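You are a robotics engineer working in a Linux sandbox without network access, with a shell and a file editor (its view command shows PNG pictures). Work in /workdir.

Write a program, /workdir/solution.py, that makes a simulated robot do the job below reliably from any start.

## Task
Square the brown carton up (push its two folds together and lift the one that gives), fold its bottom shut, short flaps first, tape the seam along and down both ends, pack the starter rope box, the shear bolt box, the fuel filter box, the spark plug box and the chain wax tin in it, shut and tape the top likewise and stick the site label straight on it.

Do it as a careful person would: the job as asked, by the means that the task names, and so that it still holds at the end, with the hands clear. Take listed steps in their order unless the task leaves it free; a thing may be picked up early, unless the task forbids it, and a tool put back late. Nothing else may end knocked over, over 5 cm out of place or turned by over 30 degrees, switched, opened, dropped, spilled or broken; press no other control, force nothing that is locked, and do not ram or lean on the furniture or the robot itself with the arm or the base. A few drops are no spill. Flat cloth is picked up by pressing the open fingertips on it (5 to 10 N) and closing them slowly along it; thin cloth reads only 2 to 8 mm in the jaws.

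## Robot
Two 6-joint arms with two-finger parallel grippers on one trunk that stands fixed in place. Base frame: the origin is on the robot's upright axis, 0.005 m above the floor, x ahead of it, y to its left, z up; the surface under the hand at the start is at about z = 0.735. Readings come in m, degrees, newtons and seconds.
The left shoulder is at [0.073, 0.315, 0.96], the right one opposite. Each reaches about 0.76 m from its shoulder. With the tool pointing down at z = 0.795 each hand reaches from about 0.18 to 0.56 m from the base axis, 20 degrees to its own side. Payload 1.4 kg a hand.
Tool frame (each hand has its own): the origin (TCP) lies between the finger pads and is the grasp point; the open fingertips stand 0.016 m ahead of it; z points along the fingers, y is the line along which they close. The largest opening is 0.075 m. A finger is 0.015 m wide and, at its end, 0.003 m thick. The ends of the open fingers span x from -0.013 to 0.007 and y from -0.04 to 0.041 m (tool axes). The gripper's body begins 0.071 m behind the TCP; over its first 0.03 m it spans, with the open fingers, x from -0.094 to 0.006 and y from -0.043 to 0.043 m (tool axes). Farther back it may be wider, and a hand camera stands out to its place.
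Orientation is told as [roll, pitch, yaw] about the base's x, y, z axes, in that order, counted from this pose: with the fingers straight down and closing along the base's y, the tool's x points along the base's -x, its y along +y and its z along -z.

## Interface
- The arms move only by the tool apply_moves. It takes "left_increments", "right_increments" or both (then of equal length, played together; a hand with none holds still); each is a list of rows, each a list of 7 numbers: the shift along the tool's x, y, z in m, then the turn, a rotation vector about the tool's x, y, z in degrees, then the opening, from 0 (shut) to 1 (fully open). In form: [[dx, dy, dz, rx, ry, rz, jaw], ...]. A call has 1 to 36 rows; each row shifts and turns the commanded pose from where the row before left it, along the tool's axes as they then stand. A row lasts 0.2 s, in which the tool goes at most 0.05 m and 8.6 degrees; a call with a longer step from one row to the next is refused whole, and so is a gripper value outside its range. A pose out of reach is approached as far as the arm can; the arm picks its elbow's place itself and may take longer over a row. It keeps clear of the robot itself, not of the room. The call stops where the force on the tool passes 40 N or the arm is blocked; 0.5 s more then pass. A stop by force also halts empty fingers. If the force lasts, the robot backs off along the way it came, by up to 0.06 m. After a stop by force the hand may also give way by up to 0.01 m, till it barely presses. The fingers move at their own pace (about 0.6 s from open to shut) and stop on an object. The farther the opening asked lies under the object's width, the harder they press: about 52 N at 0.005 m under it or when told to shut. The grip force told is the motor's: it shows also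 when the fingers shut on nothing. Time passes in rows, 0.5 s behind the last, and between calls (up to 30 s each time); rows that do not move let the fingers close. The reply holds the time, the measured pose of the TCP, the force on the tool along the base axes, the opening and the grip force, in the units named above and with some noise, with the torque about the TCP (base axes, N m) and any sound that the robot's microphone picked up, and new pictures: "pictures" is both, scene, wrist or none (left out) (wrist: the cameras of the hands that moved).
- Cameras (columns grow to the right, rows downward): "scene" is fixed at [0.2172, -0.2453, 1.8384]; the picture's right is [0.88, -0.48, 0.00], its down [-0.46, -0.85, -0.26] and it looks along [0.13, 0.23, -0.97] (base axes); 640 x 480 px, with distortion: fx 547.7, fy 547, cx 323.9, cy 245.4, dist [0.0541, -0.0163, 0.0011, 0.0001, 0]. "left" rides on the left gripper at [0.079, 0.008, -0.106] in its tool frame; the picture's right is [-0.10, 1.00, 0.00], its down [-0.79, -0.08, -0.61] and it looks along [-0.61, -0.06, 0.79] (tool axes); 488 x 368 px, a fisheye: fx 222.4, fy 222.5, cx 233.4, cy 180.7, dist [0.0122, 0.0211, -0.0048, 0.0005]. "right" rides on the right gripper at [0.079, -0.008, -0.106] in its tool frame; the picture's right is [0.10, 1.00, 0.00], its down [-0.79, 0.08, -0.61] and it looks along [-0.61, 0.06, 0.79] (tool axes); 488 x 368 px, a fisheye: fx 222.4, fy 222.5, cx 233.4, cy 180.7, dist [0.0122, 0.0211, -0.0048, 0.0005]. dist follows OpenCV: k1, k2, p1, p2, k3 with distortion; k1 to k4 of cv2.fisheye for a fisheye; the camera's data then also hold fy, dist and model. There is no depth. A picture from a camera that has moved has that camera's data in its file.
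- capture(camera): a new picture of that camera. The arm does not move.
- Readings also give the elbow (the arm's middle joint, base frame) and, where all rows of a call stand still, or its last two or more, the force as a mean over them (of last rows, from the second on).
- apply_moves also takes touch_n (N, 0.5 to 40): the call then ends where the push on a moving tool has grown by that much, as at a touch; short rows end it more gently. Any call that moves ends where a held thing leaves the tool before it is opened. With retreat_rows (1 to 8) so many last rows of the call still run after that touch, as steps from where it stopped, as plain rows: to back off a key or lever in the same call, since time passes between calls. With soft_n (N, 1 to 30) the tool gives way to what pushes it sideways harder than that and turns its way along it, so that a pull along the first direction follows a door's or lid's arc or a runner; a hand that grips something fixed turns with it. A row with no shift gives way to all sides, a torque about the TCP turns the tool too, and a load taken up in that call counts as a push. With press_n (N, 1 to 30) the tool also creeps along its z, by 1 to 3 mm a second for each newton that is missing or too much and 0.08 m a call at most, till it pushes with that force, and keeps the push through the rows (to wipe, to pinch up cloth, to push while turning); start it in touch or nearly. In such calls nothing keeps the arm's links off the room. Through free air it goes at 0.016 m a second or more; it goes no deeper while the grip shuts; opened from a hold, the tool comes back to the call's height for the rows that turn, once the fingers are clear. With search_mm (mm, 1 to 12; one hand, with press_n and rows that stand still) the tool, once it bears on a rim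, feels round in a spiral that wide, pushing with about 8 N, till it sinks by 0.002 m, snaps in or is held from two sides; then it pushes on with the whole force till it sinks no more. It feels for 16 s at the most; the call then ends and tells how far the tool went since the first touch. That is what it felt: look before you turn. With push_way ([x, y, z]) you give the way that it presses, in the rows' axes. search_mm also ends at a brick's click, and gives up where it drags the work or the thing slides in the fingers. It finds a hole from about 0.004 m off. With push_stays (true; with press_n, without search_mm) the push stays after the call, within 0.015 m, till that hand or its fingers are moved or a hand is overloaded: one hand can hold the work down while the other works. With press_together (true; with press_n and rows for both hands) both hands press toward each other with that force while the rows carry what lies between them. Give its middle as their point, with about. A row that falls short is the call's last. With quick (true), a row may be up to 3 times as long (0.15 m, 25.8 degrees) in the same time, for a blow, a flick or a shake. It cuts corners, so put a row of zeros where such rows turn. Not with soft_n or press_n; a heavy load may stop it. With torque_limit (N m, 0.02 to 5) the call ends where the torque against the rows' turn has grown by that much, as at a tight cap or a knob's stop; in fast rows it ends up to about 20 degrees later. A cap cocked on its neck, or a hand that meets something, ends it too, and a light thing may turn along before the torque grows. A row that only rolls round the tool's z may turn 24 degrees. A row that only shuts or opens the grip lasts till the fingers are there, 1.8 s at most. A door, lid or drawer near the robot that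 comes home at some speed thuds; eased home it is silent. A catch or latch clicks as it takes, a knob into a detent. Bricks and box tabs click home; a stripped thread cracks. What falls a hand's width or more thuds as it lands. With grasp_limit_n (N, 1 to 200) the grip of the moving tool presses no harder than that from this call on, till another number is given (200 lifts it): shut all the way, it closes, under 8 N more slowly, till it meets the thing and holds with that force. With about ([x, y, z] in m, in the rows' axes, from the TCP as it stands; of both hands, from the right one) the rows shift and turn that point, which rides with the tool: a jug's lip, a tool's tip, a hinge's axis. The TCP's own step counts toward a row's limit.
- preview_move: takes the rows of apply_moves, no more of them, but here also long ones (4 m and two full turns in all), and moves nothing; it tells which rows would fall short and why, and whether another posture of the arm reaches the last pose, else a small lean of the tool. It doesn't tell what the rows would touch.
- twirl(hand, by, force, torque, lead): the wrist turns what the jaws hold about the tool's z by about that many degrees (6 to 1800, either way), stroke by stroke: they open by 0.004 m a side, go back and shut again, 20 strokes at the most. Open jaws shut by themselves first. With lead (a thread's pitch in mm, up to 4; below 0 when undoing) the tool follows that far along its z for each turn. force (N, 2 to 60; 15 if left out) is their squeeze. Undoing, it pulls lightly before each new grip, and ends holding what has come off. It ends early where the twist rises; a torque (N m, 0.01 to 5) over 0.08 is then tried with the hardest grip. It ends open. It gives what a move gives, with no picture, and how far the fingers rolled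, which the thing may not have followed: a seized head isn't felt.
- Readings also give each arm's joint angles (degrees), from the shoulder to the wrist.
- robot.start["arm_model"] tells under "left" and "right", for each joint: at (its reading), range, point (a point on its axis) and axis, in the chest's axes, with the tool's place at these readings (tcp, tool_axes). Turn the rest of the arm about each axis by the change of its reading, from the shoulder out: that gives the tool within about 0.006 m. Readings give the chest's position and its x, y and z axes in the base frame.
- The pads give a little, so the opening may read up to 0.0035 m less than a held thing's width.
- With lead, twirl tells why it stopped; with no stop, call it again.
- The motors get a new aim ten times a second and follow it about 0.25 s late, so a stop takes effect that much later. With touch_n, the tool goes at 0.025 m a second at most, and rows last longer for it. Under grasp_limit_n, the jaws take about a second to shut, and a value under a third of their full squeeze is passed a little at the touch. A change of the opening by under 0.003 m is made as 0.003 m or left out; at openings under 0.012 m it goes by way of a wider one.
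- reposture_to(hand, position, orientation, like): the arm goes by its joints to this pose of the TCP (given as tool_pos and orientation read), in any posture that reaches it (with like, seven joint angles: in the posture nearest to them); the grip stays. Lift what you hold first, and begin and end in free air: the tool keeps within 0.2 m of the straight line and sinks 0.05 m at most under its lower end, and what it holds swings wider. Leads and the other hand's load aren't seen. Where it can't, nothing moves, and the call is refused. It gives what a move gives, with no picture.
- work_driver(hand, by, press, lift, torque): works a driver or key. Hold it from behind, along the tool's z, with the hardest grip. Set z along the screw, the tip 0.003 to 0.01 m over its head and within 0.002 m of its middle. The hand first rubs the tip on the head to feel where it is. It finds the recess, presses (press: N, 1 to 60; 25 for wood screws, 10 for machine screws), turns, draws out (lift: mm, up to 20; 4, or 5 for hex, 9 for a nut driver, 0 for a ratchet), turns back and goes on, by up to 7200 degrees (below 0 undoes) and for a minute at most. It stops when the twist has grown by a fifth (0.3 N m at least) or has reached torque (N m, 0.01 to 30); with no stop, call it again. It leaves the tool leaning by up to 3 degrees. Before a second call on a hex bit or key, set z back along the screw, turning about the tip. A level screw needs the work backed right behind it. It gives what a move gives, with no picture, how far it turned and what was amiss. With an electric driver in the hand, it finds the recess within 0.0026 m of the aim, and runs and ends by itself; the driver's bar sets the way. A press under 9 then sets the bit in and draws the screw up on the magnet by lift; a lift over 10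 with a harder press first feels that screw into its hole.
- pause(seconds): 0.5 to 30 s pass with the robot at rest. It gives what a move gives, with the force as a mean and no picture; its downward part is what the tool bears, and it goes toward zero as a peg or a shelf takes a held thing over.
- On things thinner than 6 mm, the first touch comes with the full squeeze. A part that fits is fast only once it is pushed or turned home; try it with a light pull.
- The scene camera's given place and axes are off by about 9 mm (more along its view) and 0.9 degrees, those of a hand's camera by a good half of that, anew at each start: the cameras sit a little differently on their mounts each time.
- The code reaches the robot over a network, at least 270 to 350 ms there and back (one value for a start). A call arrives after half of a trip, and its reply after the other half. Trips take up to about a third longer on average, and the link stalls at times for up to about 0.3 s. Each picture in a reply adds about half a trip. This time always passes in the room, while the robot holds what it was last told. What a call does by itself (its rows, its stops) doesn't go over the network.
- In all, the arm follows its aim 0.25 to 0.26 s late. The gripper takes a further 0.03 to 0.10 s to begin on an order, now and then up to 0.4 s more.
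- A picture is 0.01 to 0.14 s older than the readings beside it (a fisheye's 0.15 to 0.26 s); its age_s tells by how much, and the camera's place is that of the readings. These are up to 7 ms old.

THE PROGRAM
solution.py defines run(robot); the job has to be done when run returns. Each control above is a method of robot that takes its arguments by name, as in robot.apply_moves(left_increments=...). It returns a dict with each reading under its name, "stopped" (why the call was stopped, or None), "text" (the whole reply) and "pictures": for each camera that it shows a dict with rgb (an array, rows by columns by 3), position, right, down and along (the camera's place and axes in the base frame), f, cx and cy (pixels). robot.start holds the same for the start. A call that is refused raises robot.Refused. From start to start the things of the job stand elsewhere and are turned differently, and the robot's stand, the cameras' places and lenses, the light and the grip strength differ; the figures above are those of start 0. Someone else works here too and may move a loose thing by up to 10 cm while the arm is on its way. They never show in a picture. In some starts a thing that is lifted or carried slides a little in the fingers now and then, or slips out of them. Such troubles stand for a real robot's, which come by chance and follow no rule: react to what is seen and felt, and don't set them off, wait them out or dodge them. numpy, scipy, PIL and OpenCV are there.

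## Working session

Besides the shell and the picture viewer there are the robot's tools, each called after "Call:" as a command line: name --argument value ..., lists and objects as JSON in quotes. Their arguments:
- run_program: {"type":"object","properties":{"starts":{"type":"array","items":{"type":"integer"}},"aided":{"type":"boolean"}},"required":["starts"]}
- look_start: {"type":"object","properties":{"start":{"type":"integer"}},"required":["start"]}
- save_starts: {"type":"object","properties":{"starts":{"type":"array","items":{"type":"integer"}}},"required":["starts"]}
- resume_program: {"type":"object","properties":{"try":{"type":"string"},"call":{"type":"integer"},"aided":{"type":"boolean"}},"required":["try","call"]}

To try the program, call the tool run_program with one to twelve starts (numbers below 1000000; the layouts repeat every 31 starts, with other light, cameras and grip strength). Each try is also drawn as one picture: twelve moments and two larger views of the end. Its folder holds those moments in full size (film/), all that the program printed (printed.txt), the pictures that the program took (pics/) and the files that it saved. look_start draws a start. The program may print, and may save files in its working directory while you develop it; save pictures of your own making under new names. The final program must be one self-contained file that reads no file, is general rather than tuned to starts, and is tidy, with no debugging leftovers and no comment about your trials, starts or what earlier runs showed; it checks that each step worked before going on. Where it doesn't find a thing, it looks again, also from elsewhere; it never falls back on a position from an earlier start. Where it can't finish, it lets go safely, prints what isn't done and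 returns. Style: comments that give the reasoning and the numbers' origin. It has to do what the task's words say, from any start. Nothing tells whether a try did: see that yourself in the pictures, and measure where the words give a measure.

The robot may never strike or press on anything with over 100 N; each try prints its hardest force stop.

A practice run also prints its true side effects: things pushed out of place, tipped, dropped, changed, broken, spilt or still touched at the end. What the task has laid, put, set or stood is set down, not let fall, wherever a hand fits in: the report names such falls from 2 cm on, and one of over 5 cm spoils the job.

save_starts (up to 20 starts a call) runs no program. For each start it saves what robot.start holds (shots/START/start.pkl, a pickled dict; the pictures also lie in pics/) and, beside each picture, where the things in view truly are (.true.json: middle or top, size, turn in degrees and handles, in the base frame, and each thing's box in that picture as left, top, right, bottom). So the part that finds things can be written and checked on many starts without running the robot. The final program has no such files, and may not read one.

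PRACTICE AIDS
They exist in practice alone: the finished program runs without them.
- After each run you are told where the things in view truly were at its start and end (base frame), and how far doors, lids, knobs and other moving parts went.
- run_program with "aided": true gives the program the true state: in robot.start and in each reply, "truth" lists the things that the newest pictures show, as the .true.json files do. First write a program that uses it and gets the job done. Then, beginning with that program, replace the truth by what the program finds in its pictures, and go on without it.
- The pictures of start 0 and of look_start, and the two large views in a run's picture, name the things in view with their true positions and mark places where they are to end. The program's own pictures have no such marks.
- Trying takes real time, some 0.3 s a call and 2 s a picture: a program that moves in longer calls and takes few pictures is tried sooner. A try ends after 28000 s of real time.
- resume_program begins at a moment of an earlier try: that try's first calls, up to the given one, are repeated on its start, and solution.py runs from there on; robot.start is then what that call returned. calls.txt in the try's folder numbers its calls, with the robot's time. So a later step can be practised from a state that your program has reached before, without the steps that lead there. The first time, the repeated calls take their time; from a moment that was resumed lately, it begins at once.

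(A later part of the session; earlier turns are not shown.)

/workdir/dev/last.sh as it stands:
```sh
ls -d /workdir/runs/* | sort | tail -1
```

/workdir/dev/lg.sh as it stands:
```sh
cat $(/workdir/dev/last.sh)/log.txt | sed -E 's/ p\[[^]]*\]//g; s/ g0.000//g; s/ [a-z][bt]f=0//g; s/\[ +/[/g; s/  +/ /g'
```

```bash
cd /workdir && dev/lg.sh | cut -c1-150
```

```text
== 2 square the carton up #31 t=0
 fit #33 carton [0.392 -0.088] [-90 1 0 1 1 -1] m0.91 956 d[-2 1 0] brown=[0.397, -0.015] -90
gave True 14 |l e[-4 1 -3] 1d F[2 6 8] g0 |r e[-12 10 -5] 3d F[-1 -8 2] g0
 fit #42 carton NO [0.394 -0.128] [-92 81 0 1 1 -1] m0.27 889 d[1 -23 -3] lw=45 brown=[0.401, -0.063] -91
 fit #42 carton [0.394 -0.113] [-90 44 0 1 2 -1] m0.89 1069 d[1 -8 -1] lw=45 brown=[0.401, -0.063] -91
 fit #44 carton [0.396 -0.114] [-90 44 0 1 2 -1] m0.87 957 d[1 -1 0] lw=45 brown=[0.401, -0.063] -91
 fit #48 carton NO [0.365 -0.114] [-86 71 1 1 2 -1] m0.26 620 d[-28 -9 4] lw=58 brown=[0.395, -0.09] -88
 fit #48 carton [0.392 -0.127] [-88 58 0 1 3 -1] m0.69 701 d[-1 -22 1] lw=58 brown=[0.395, -0.09] -88
 fit #50 carton [0.39 -0.128] [-88 58 0 1 3 -1] m0.67 722 d[-2 -1 0] lw=58 brown=[0.395, -0.09] -88
 fit #54 carton [0.39 -0.123] [-89 62 0 1 4 -1] m0.72 665 d[-3 -17 0] lw=62 brown=[0.394, -0.09] -89
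 fit #56 carton [0.392 -0.123] [-89 62 0 0 4 0] m0.66 777 d[2 0 0] lw=62 brown=[0.394, -0.09] -89
 fit #60 carton [0.393 -0.121] [-90 64 0 0 5 0] m0.69 667 d[-1 -15 0] lw=65 brown=[0.395, -0.091] -89
 FAILED #60 the carton does not stay square
square_up:1528 <- run:1755
 > fail #61 t=181 |l e[-2 -1 0] 0d F[1 -1 -2] g0 |r e[-2 1 1] 0d F[0 0 -1] g0 lw=65 brown=[0.395, -0.091] -89
```

```bash
cd /workdir; ls; wc -l src/*.py; cat src/i_squaring.py
```

```text
dev
pics
runs
shots
solution.py
src
start0
v
  162 src/a_geometry.py
  189 src/b_motion.py
  172 src/c_cameras.py
  172 src/d_shapes.py
  173 src/e_sight.py
  130 src/f_things.py
  248 src/g_bench.py
  117 src/h_carrying.py
  165 src/i_squaring.py
  124 src/j_handling.py
   17 src/z_run.py
 1669 total


# ---------------------------------------------------------------- squaring the carton up

# The carton lies on one long wall. Its left fold stays on the table; the right one rises. Shut
# fingertips hardly slide on card or table, so they land first, push only then, and follow the card.
FLAT = LONG + SHORT + CARD
# As the tube goes over to the left it is slid to the right, so that it stays above where it lay.
SLIDE = 0.085
# A crease springs back by some 50 degrees: from 135 to about square. The stages give the corner's
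# angle, the share of the slide, and how hard the right fold is pushed to the left and down.
SQUARING = [(40, 0, 6.5, 2), (55, 0, 4.5, 2), (70, 0, 3.5, 2), (85, 0, 3.5, 2.5), (95, 0.5, 3, 3.5),
            (105, 1, 3, 4.5), (120, 1, 2.5, 5), (137, 1, 2, 5), (137, 1, 2, 6), (120, 1, 0, 1), (100, 1, 0, 0)]


def diagonal(corner):
    """From the left fold's hinge to the right one's."""
    return np.array([LONG + SHORT * cos(corner), 0, SHORT * sin(corner)])


def left_fold(pose, corner=2):
    """A frame on the table under the lying carton's left fold, x to the right and y away."""
    return pose @ shift(-diagonal(corner)[0] / 2)


def off(aim, way, force=NO_FORCE):
    """An aim moved some way; it pushes only if a force is given."""
    return Aim(shift(*way) @ aim.pose, aim.gap, force, aim.at)


def touching(frame, place, attitude, point=FINGERTIP, force=NO_FORCE):
    """The aim that puts a point of the shut fingers at a place, all told in a frame."""
    return Aim(frame @ shift(*place - apply(attitude, point)) @ attitude, 0, frame[:3, :3] @ force,
               np.array(point))


def squaring_paths(frame, goal, corner, arm):
    """On the flat carton a push has a lever of only 3 mm to open it, and none at all if it bears on
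    the card's outer edges. So each hand pokes its fold with one corner of its tips, tilted such that
    this is as high as the hinge when they stand on the table: 4 mm on the left, 9 mm on the right.
    On a tube that is ajar already, the right fingers push with their side instead."""
    stages = [(max(angle, corner), between(frame, goal, share), np.array([push, 0, press]))
              for angle, share, push, press in SQUARING]

    def stopping(pitch, lean):
        def at(there, x, z, force=NO_FORCE):
            return touching(there, [x, 0, z], hand(0 * Z, 103, pitch, lean), [0.006, -0.002, TIP], force)
        # The tips stand on the table while the wall is a ramp; later the hand draws back from it.
        x = -0.004 - CARD * sin(corner)
        return [at(frame, x, 0.08), *[at(frame, x, 0.003)] * 2,
                *(at(there, x, 0.003, push[0] * (X - Z) / 2 - 2 * Z) if angle < 80 else
                  at(there, -0.007 - 0.0022 * max(angle - 100, 0), 0.012, push[0] * X * (angle < 110))
                  for angle, there, push in stages), at(goal, -0.04, 0.07)]

    def pushing(pitch, lean, point):
        def at(there, angle, x, z=0.0, force=NO_FORCE):
            return touching(there, diagonal(angle) + [x, 0, CARD + z], hand(0 * Z, 103, pitch, lean), point, force)
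        return [at(frame, corner, 0.007, 0.08), at(frame, corner, 0.007), at(frame, corner, -0.008),
                *(at(there, angle, -0.004, 0, -push) for angle, there, push in stages),
                at(goal, 80, 0.03, 0.05)]

    if arm.side > 0:
        paths = [stopping(pitch, -44) for pitch in (20, 10, 30, 40)]
    elif corner < AJAR:
        paths = [pushing(*tilt, [-0.009, 0.002, TIP]) for tilt in ((31, 24), (34, 16), (27, 30))]
    else:
        paths = [pushing(pitch, -16, [0, 0.004, TIP - 0.012]) for pitch in (20, 30, 40, 50)]
    return [(k / 1000, path) for k, path in enumerate(paths)]


def sliding_paths(start, end, arm):
    """A fingertip grips the card about three times as well as the table does."""
    for pitch, out in itertools.product((20, 30, 40), (0.15, 0.11)):
        def on(frame, height, force=NO_FORCE):
            return touching(frame, [-out * arm.side, -0.03, 0.013 + height], hand(0 * Z, 90, pitch), force=force)
        drag = 1.2 * unit(change_of(start, end)[:3]) - 2 * Z
        yield (pitch - 20) / 1e4 + (0.15 - out) / 50, [
            on(start, 0.09), on(start, 0), on(start, 0, -2 * Z), on(end, 0, drag), on(end, 0), on(end, 0.07)]


def squaring_options(pose, arm):
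    return squaring_paths(left_fold(pose), left_fold(pose) @ shift(SLIDE), 2, arm)


def place_to_square_up(bench):
    """Where the flat carton should lie for both hands to have room at its folds."""
    carton, blocks = bench.carton, bench.fixtures()
    rim = balls_on([block(*carton.boxes[0])])

    def room_at(pose):
        # The near flaps may hang over the table's edge, but not the walls.
        spare = min(distance_to(blocks, moved(pose, rim)), bench.on_table(moved(pose, rim)).min() + 0.06)
        for arm in bench.arms:
            if spare > 0:
                spare = min(spare, best_room(arm, squaring_options(pose, arm), blocks) - 0.003)
        return spare

    changes = itertools.product((0, -0.02, 0.02, -0.04, 0.04), (0, -0.025, -0.05, -0.075, -0.1, 0.025), (0, -8, 8))
    return choose([(np.hypot(x, y) / 50 + abs(yaw) / 8000 + 0.004 * bool(x or y or yaw),
                    carton.pose @ placed(x, y, 0, yaw)) for x, y, yaw in changes], room_at,
                  "square the carton up")


def make_room(bench):
    """Put aside what lies round the carton, and slide it clear of the feeder and the gun."""
    carton = bench.carton
    for _ in range(4):
        pose = place_to_square_up(bench)
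        keep_out = [block(-FLAT / 2, FLAT / 2, -0.3, 0.17, -1, 1, each) for each in (carton.pose, pose)]
        for arm in bench.arms:
            for aim in choose_path(arm, squaring_options(pose, arm), bench.fixtures(), "square the carton up"):
                keep_out += blocks_at(arm, aim)
        make_way(bench, keep_out)
        if np.allclose(pose, carton.pose):
            return
        bench.move(bench.both_reach_for(lambda arm: sliding_paths(carton.pose, pose, arm),
                                        "slide the carton"), speed=0.06)
        carton.pose = pose
        bench.find(carton, bench.look())


def break_open(bench, stop, poke):
    """Push the flat carton's folds together and lift the right one. The card first comes up as one
    stiff plate, and gives at 12 to 20 N. Tells whether it did."""
    left, right = bench.arms
    way = bench.carton.pose[:3, :3]
    bench.move({arm: [arm.aim._replace(force=-3.5 * Z)] for arm in bench.arms})
    poke = off(poke, (right.pose - right.aim.pose)[2, 3] * Z, way @ [-2, 0, -1])
    bench.move({right: [poke]}, speed=0.02)

    def squeeze(*stages):
        """The left tips bear on the table, whose friction takes half the push."""
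        bench.move({left: [stop._replace(force=way @ (force * (X - Z) / 2 - 2 * Z)) for _, force in stages],
                    right: [off(poke, way @ (fold - flat), -force * way @ unit(fold))
                            for fold, force in stages]}, speed=0.05)
        return norm(left.tip - right.tip)

    flat = diagonal(2)
    raised = unit(diagonal(36)) * norm(flat)
    rigid = squeeze((flat, 6), (raised, 7))
    gave = any(squeeze((raised, force)) < rigid - 0.008 for force in range(11, 27, 3))
    LOG('gave', gave, norm(bench.right.aim.force), STATE(bench))
    if not gave:
        squeeze((raised, 7), (flat, 6), (flat, 0))
    return gave


def square_up(bench):
    """Open the tube, and bend it so far past square that it springs back to square."""
    carton = bench.carton
    goal = left_fold(carton.pose, carton.corner) @ shift(SLIDE * (carton.corner < 45))
    for _ in range(4):
        paths = bench.both_reach_for(
            lambda arm: squaring_paths(left_fold(carton.pose, carton.corner), goal, carton.corner, arm),
            "square the carton up")
        bench.move({arm: path[:2] for arm, path in paths.items()}, speed=0.06)
        if carton.corner > AJAR or break_open(bench, *(path[2] for path in paths.values())):
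            bench.move({arm: path[2 + (carton.corner < AJAR):] for arm, path in paths.items()}, speed=0.06)
            carton.corner, carton.pose = 85, goal @ shift(diagonal(85)[0] / 2)
        else:
            bench.move({arm: path[1::-1] for arm, path in paths.items()}, speed=0.06)
        bench.find(carton, bench.look())
        if carton.corner > 77:
            return
    raise Failed("the carton does not stay square")
```

```bash
cd /workdir; cat src/a_geometry.py src/b_motion.py
```

```text
"""Square up a carton, fold and tape its bottom, pack it, fold and tape its top, label it.

Lengths are in metres, angles in degrees, forces in newtons; a pose is a 4 x 4 matrix. Places are
told in the table frame: the base frame, raised so that the table's top is at z = 0.
"""
import itertools
from collections import namedtuple

import cv2
import numpy as np
from scipy.linalg import block_diag
from scipy.sparse import coo_matrix
from scipy.sparse.csgraph import connected_components, dijkstra
from scipy.spatial.transform import Rotation


class Failed(Exception):
    """A step did not do what it should."""


# ---------------------------------------------------------------- geometry

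X, Y, Z = np.eye(3)
inv = np.linalg.inv


def cos(degrees):
    return np.cos(np.radians(degrees))


def sin(degrees):
    return np.sin(np.radians(degrees))


def norm(v):
    return np.linalg.norm(v, axis=-1)


def unit(v):
    return v / np.maximum(norm(v), 1e-12)[..., None]


def wrap(degrees, period=360):
    return (degrees + period / 2) % period - period / 2


def shift(x=0.0, y=0.0, z=0.0):
    pose = np.eye(4)
    pose[:3, 3] = x, y, z
    return pose


def turn(axis, degrees):
    """A turn about X, Y or Z; an array of angles gives an array of poses."""
    i, j = (np.argmax(axis) + [1, 2]) % 3
    pose = np.zeros(np.shape(degrees) + (4, 4)) + np.eye(4)
    pose[..., i, i] = pose[..., j, j] = cos(degrees)
    pose[..., j, i] = sin(degrees)
    pose[..., i, j] = -pose[..., j, i]
    return pose


def nudge(change):
    """The pose for a shift and a rotation vector, six numbers in all."""
    pose = shift(*change[:3])
    pose[:3, :3] = Rotation.from_rotvec(change[3:6], degrees=True).as_matrix()
    return pose


def change_of(a, b):
    """The six numbers for which a @ nudge(...) is b."""
    step = inv(a) @ b
    return np.r_[step[:3, 3], Rotation.from_matrix(step[:3, :3]).as_rotvec(degrees=True)]


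def between(a, b, share):
    return a @ nudge(change_of(a, b) * share)


def placed(x, y, z, yaw):
    return shift(x, y, z) @ turn(Z, yaw)


def yaw_of(pose):
    return np.degrees(np.arctan2(pose[1, 0], pose[0, 0]))


def apply(pose, points):
    return np.asarray(points, float) @ pose[:3, :3].T + pose[:3, 3]


# ---------------------------------------------------------------- the arms' kinematics

# Sizes and ranges are those of robot.start["arm_model"]. Its third joint never moves and is left
# out; the forearm is cranked against the elbow's reading.
SIDES = {"left": 1, "right": -1}
UPPER_ARM, FOREARM, WRIST_LINK, CRANK = 0.264, 0.2522, 0.0738, 13.76
WRIST_TO_TCP = np.array([0.044, 0.0, 0.1664])
JOINT_LOW = np.array([-148, -88, 2, -88, 2, -118])
JOINT_HIGH = np.array([173, 118, 175, 88, 178, 118])
TIP = 0.016  # the fingertips stand this far ahead of the TCP
OPENING = 0.075


class Chain:
    """The six moving joints of the arm on one side."""

    def __init__(self, side, table_height=0.0):
        self.side = side
        self.shoulder = shift(0.06, 0.3 * side, 0.96 - table_height)

    def links(self, q):
        """The frames of the joints and of the tool, for joint angles of shape (..., 6)."""
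        q = np.moveaxis(np.asarray(q, float), -1, 0)
        steps = [self.shoulder @ turn(Z, -self.side * q[0]),
                 shift(0.02) @ turn(Y, q[1]),
                 shift(z=UPPER_ARM) @ turn(Y, q[2] - CRANK),
                 shift(z=FOREARM) @ turn(Y, q[3] + CRANK),
                 shift(z=WRIST_LINK) @ turn(X, -self.side * (q[4] - 90)),
                 turn(Z, -self.side * q[5]),
                 shift(*WRIST_TO_TCP)]
        return np.stack(list(itertools.accumulate(steps, np.matmul)), -3)

    def joints_for(self, tool):
        """Joint angles for tool poses, and their margin: degrees to a stop or mm to full stretch."""
        tool = inv(self.shoulder) @ tool
        wrist = tool[..., :3, 3] - tool[..., :3, :3] @ WRIST_TO_TCP
        swing = np.degrees(np.arctan2(wrist[..., 1], wrist[..., 0]))
        local = turn(Z, -swing) @ tool
        slope = np.degrees(np.arctan2(local[..., 0, 2], local[..., 2, 2])) % 360
        bend = np.degrees(np.arcsin(np.clip(-local[..., 1, 2], -1, 1)))
        roll = np.degrees(np.arctan2(local[..., 1, 0], local[..., 1, 1]))
        out = norm(wrist[..., :2]) - 0.02 - WRIST_LINK * sin(slope)
        up = wrist[..., 2] - WRIST_LINK * cos(slope)
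        span = np.hypot(out, up)
        elbow = (span ** 2 - UPPER_ARM ** 2 - FOREARM ** 2) / (2 * UPPER_ARM * FOREARM)
        elbow = np.degrees(np.arccos(np.clip(elbow, -1, 1)))
        lift = np.degrees(np.arctan2(out, up)
                          - np.arctan2(FOREARM * sin(elbow), UPPER_ARM + FOREARM * cos(elbow)))
        q = np.stack([-self.side * swing, lift, elbow + CRANK, slope - lift - elbow - CRANK,
                      90 - self.side * bend, -self.side * roll], -1)
        margin = np.minimum(q - JOINT_LOW, JOINT_HIGH - q).min(-1)
        return q, np.minimum(margin, (UPPER_ARM + FOREARM - span) * 1000)

    def torques(self, frames, point, force):
        """The joint torques that a force at a point gives."""
        axes = frames[range(6), :3, [2, 1, 1, 1, 0, 2]]
        axes[[0, 4, 5]] *= -self.side
        return (axes * np.cross(point - frames[:6, :3, 3], force)).sum(-1)

    def own_weight(self, frames):
        """Joint torques from the links' weights (estimated from their sizes), at their middles."""
        ends = frames[:, :3, 3]
        middles = np.vstack([(ends[1:5] + ends[2:6]) / 2, apply(frames[5], [0.015, 0, 0.075])])
        weights = np.array([12.7, 9.8, 4.4, 3.9, 6.9])
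        return np.tril(self.torques(frames, middles[:, None], -weights[:, None, None] * Z), 1).sum(0)


def hand(point, yaw=0.0, pitch=0.0, lean=0.0):
    """The tool pose with the fingertips at a point. From straight down, the fingers are swung to
    the left by lean, forward by pitch, and the whole is turned about the upright by yaw."""
    return placed(*point, yaw) @ turn(Y, -pitch) @ turn(X, lean) @ turn(Y, 180) @ shift(z=-TIP)


# ---------------------------------------------------------------- moving the arms

# The joints give like springs (degrees per N m, from 80 and 10 N m per radian), and friction makes
# them trail their command by TRAIL. Unseen by the motors, the links bend by a further 7 % of that
# give and the gears have a little play. All this is fed forward, so that a hand gets to where it
# is sent and pushes there with the force that is asked.
GIVE = np.degrees(1 / np.array([80, 80, 80, 10, 10, 10]))
TRAIL = np.array([0.2, 0.68, 0.6, 0.46, 0.41, 0.37])
BEND, PLAY = 0.07 * GIVE, 0.12
SWEEP = np.array([1.7, 1.7, 1.4, 1, 1, 1])  # how far a degree of each joint moves the hand
NO_FORCE = np.zeros(3)
FINGERTIP = TIP * Z

# Where a hand is to go: the tool's pose, the jaws' gap (None keeps it), the force that it is to
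# exert there and the point of the tool frame that exerts it.
Aim = namedtuple("Aim", "pose gap force at", defaults=(None, NO_FORCE, FINGERTIP))
# What a hand carries: its weight, and its centre of mass, pose and shape in the tool frame.
Load = namedtuple("Load", "weight centre seat blocks balls",
                  defaults=(0.0, FINGERTIP, None, (), np.zeros((0, 4))))


class Arm(Chain):
    """One arm: what it was last told, what it reads, and how its readings are off."""

    def __init__(self, name, reply):
        super().__init__(SIDES[name], 0.74)  # good to a centimetre; the survey measures it
        self.name = name
        self.zero_error = np.zeros(6)
        self.heading = np.zeros(6)  # the way each joint last went, from -1 to 1
        self.load = Load()
        self.read(reply)
        self.command = self.read_pose
        self.mount = inv(self.read_pose) @ camera_pose(reply["pictures"][name])
        self.aim = Aim(self.links(self.read_joints)[-1], OPENING)
        self.grey = None  # the table's colour in this hand's camera
        self.motor_aim = self.read_joints

    def read(self, reply):
        self.read_pose = shift(*reply[self.name + "_tool_pos"])
        turned = Rotation.from_euler("xyz", reply[self.name + "_orientation"], degrees=True)
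        self.read_pose[:3, :3] = turned.as_matrix() * [-1, 1, -1]
        self.read_joints = np.delete(reply[self.name + "_joint angles"], 2)
        self.gap = reply[self.name + "_finger_gap"]
        self.felt = np.array(reply[self.name + "_force"])

    def strain(self, q, aim):
        """The joint torques from load and push, and the joints' unread bending with them."""
        frames = self.links(q)
        outer = (self.torques(frames, apply(frames[-1], aim.at), -aim.force)
                 + self.torques(frames, apply(frames[-1], self.load.centre),
                           -self.load.weight * Z))
        total = outer + self.own_weight(frames)
        # The play is taken up the way the torque goes; an unloaded link lags behind its motor.
        return outer, BEND * total + PLAY * np.tanh(total * GIVE * 9 - self.heading * 2)

    @property
    def joints(self):
        q = self.read_joints + self.zero_error
        return q + self.strain(q, self.aim)[1]

    @property
    def pose(self):
        return self.links(self.joints)[-1]

    @property
    def tip(self):
        return apply(self.pose, FINGERTIP)

    def command_for(self, aim):
        q, margin = self.joints_for(aim.pose)
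        if margin < -4:  # more than any zero error could make up for
            raise Failed(f"the {self.name} hand cannot reach that far")
        outer, bent = self.strain(q, aim)
        q = q - self.zero_error - GIVE * outer
        self.heading = np.clip(self.heading + (q - self.motor_aim) / 0.12, -1, 1)
        self.motor_aim = q
        # The elbow is kept a little bent: stretched, it could go over to the other side.
        q = np.clip(q - bent + TRAIL * self.heading, JOINT_LOW + [1, 1, 18, 1, 1, 1], JOINT_HIGH - 1)
        return Chain(self.side).links(q)[-1]


def blend(a, b, share):
    """An aim part of the way from a to b; b's point of action goes along a straight line."""
    at = shift(*b.at)
    return Aim(between(a.pose @ at, b.pose @ at, share) @ inv(at), b.gap,
               a.force + (b.force - a.force) * share, b.at)


def rows_needed(a, b, step, swing):
    change = change_of(a, b)
    return int(max(norm(change[:3]) / step, norm(change[3:]) / swing) + 0.999)


def eased(routes):
    """Joint angles, row by row, along lines from each arm's aim through its route."""
    routes = {arm: np.array([arm.joints_for(arm.aim.pose)[0], *route]) for arm, route in routes.items()}
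    along = {arm: np.r_[0, np.cumsum(norm(np.diff(route, axis=0) * SWEEP))]
             for arm, route in routes.items()}
    count = int(max(way[-1] for way in along.values()) / 9) + 4
    shares = np.cumsum(np.minimum(np.minimum(np.arange(count) + 1, count - np.arange(count)), 4))
    return {arm: np.transpose([np.interp(shares / shares[-1] * along[arm][-1], along[arm], column)
                               for column in route.T]) for arm, route in routes.items()}


class Rig:
    """The robot with both its arms."""

    def __init__(self, robot):
        self.robot = robot
        self.left, self.right = self.arms = [Arm(name, robot.start) for name in SIDES]

    def call(self, control, **arguments):
        try:
            reply = getattr(self.robot, control)(**arguments)
        except self.robot.Refused as refusal:
            raise Failed(f"{control} was refused: {refusal}") from refusal
        for arm in self.arms:
            arm.read(reply)
        return reply

    def move(self, paths, speed=0.12, rest=0, **options):
        """Take arms through their lists of aims, in step with each other, and then stand still
        for some rows. Returns the last reply, with all that was heard on the way."""
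        rows = {arm: [] for arm in paths}
        before = {arm: (arm.aim, arm.command) for arm in paths}
        try:
            for k in range(max(map(len, paths.values())) + rest):
                self.add_rows(rows, {arm: path[min(k, len(path) - 1)]
                                     for arm, path in paths.items()}, speed)
        except Failed:
            for arm in paths:
                arm.aim, arm.command = before[arm]
            raise
        heard, count = "", max(map(len, rows.values()))
        for first in range(0, count, 36):
            part = {arm.name + "_increments": rows[arm][first:first + 36] for arm in paths}
            reply = self.call("apply_moves", **part, **options)
            heard += str(reply.get("heard") or "")
            if reply["stopped"] or any("out of reach" in key for key in reply):
                self.lose_track(paths)
                raise Failed(f"a move ended early ({reply['stopped'] or 'out of reach'})")
        return dict(reply, heard=heard)

    @staticmethod
    def add_rows(rows, goals, speed):
        """Rows of 0.2 s to the goals; a turn counts as a shift 0.2 m from its axis, and a force
        builds up by 2 N a row at most."""
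        starts = {arm: arm.aim for arm in goals}
        count = max(max(rows_needed(arm.aim.pose, goal.pose, 0.2 * speed, np.degrees(speed)),
                        int(norm(goal.force - arm.aim.force) / 2), 1)
                    for arm, goal in goals.items())
        for k in range(count):
            commands = {}
            for arm, goal in goals.items():
                goal = goal._replace(gap=arm.aim.gap if goal.gap is None else goal.gap)
                arm.aim = blend(starts[arm], goal, (k + 1) / count)
                commands[arm] = arm.command_for(arm.aim)
            parts = max(1, *(rows_needed(arm.command, commands[arm], 0.049, 8.5) for arm in goals))
            for arm, command in commands.items():
                poses = [between(arm.command, command, n / parts) for n in range(parts + 1)]
                rows[arm] += [[*change_of(a, b).tolist(), float(arm.aim.gap / OPENING)]
                              for a, b in zip(poses, poses[1:])]
                arm.command = command

    def lose_track(self, arms):
        """After a broken-off call the command is unknown; going to the pose as read sets it."""
        for arm in arms:
            pose = arm.command = arm.read_pose
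            angles = Rotation.from_matrix(pose[:3, :3] * [-1, 1, -1]).as_euler("xyz", degrees=True)
            try:
                self.call("reposture_to", hand=arm.name, position=pose[:3, 3].tolist(),
                          orientation=angles.tolist())
            except Failed:
                pass  # a stop by force has itself put the command there
            arm.aim = Aim(arm.pose, arm.aim.gap)

    def swing(self, ways, gap=None):
        """Take arms through joint angles, one set of them a row."""
        return self.move({arm: [Aim(pose, gap) for pose in arm.links(way)[:, -1]]
                          for arm, way in ways.items()}, speed=0.5)

    def look(self, arms=None):
        """New views from the hands' cameras. A picture is up to 0.26 s old and the arm trails by
        as much again, so the arms first stand still."""
        arms = arms or self.arms
        reply = self.move({arm: [arm.aim] for arm in arms}, pictures="wrist")
        return [View(reply["pictures"][arm.name], arm, self.arms) for arm in arms]
```

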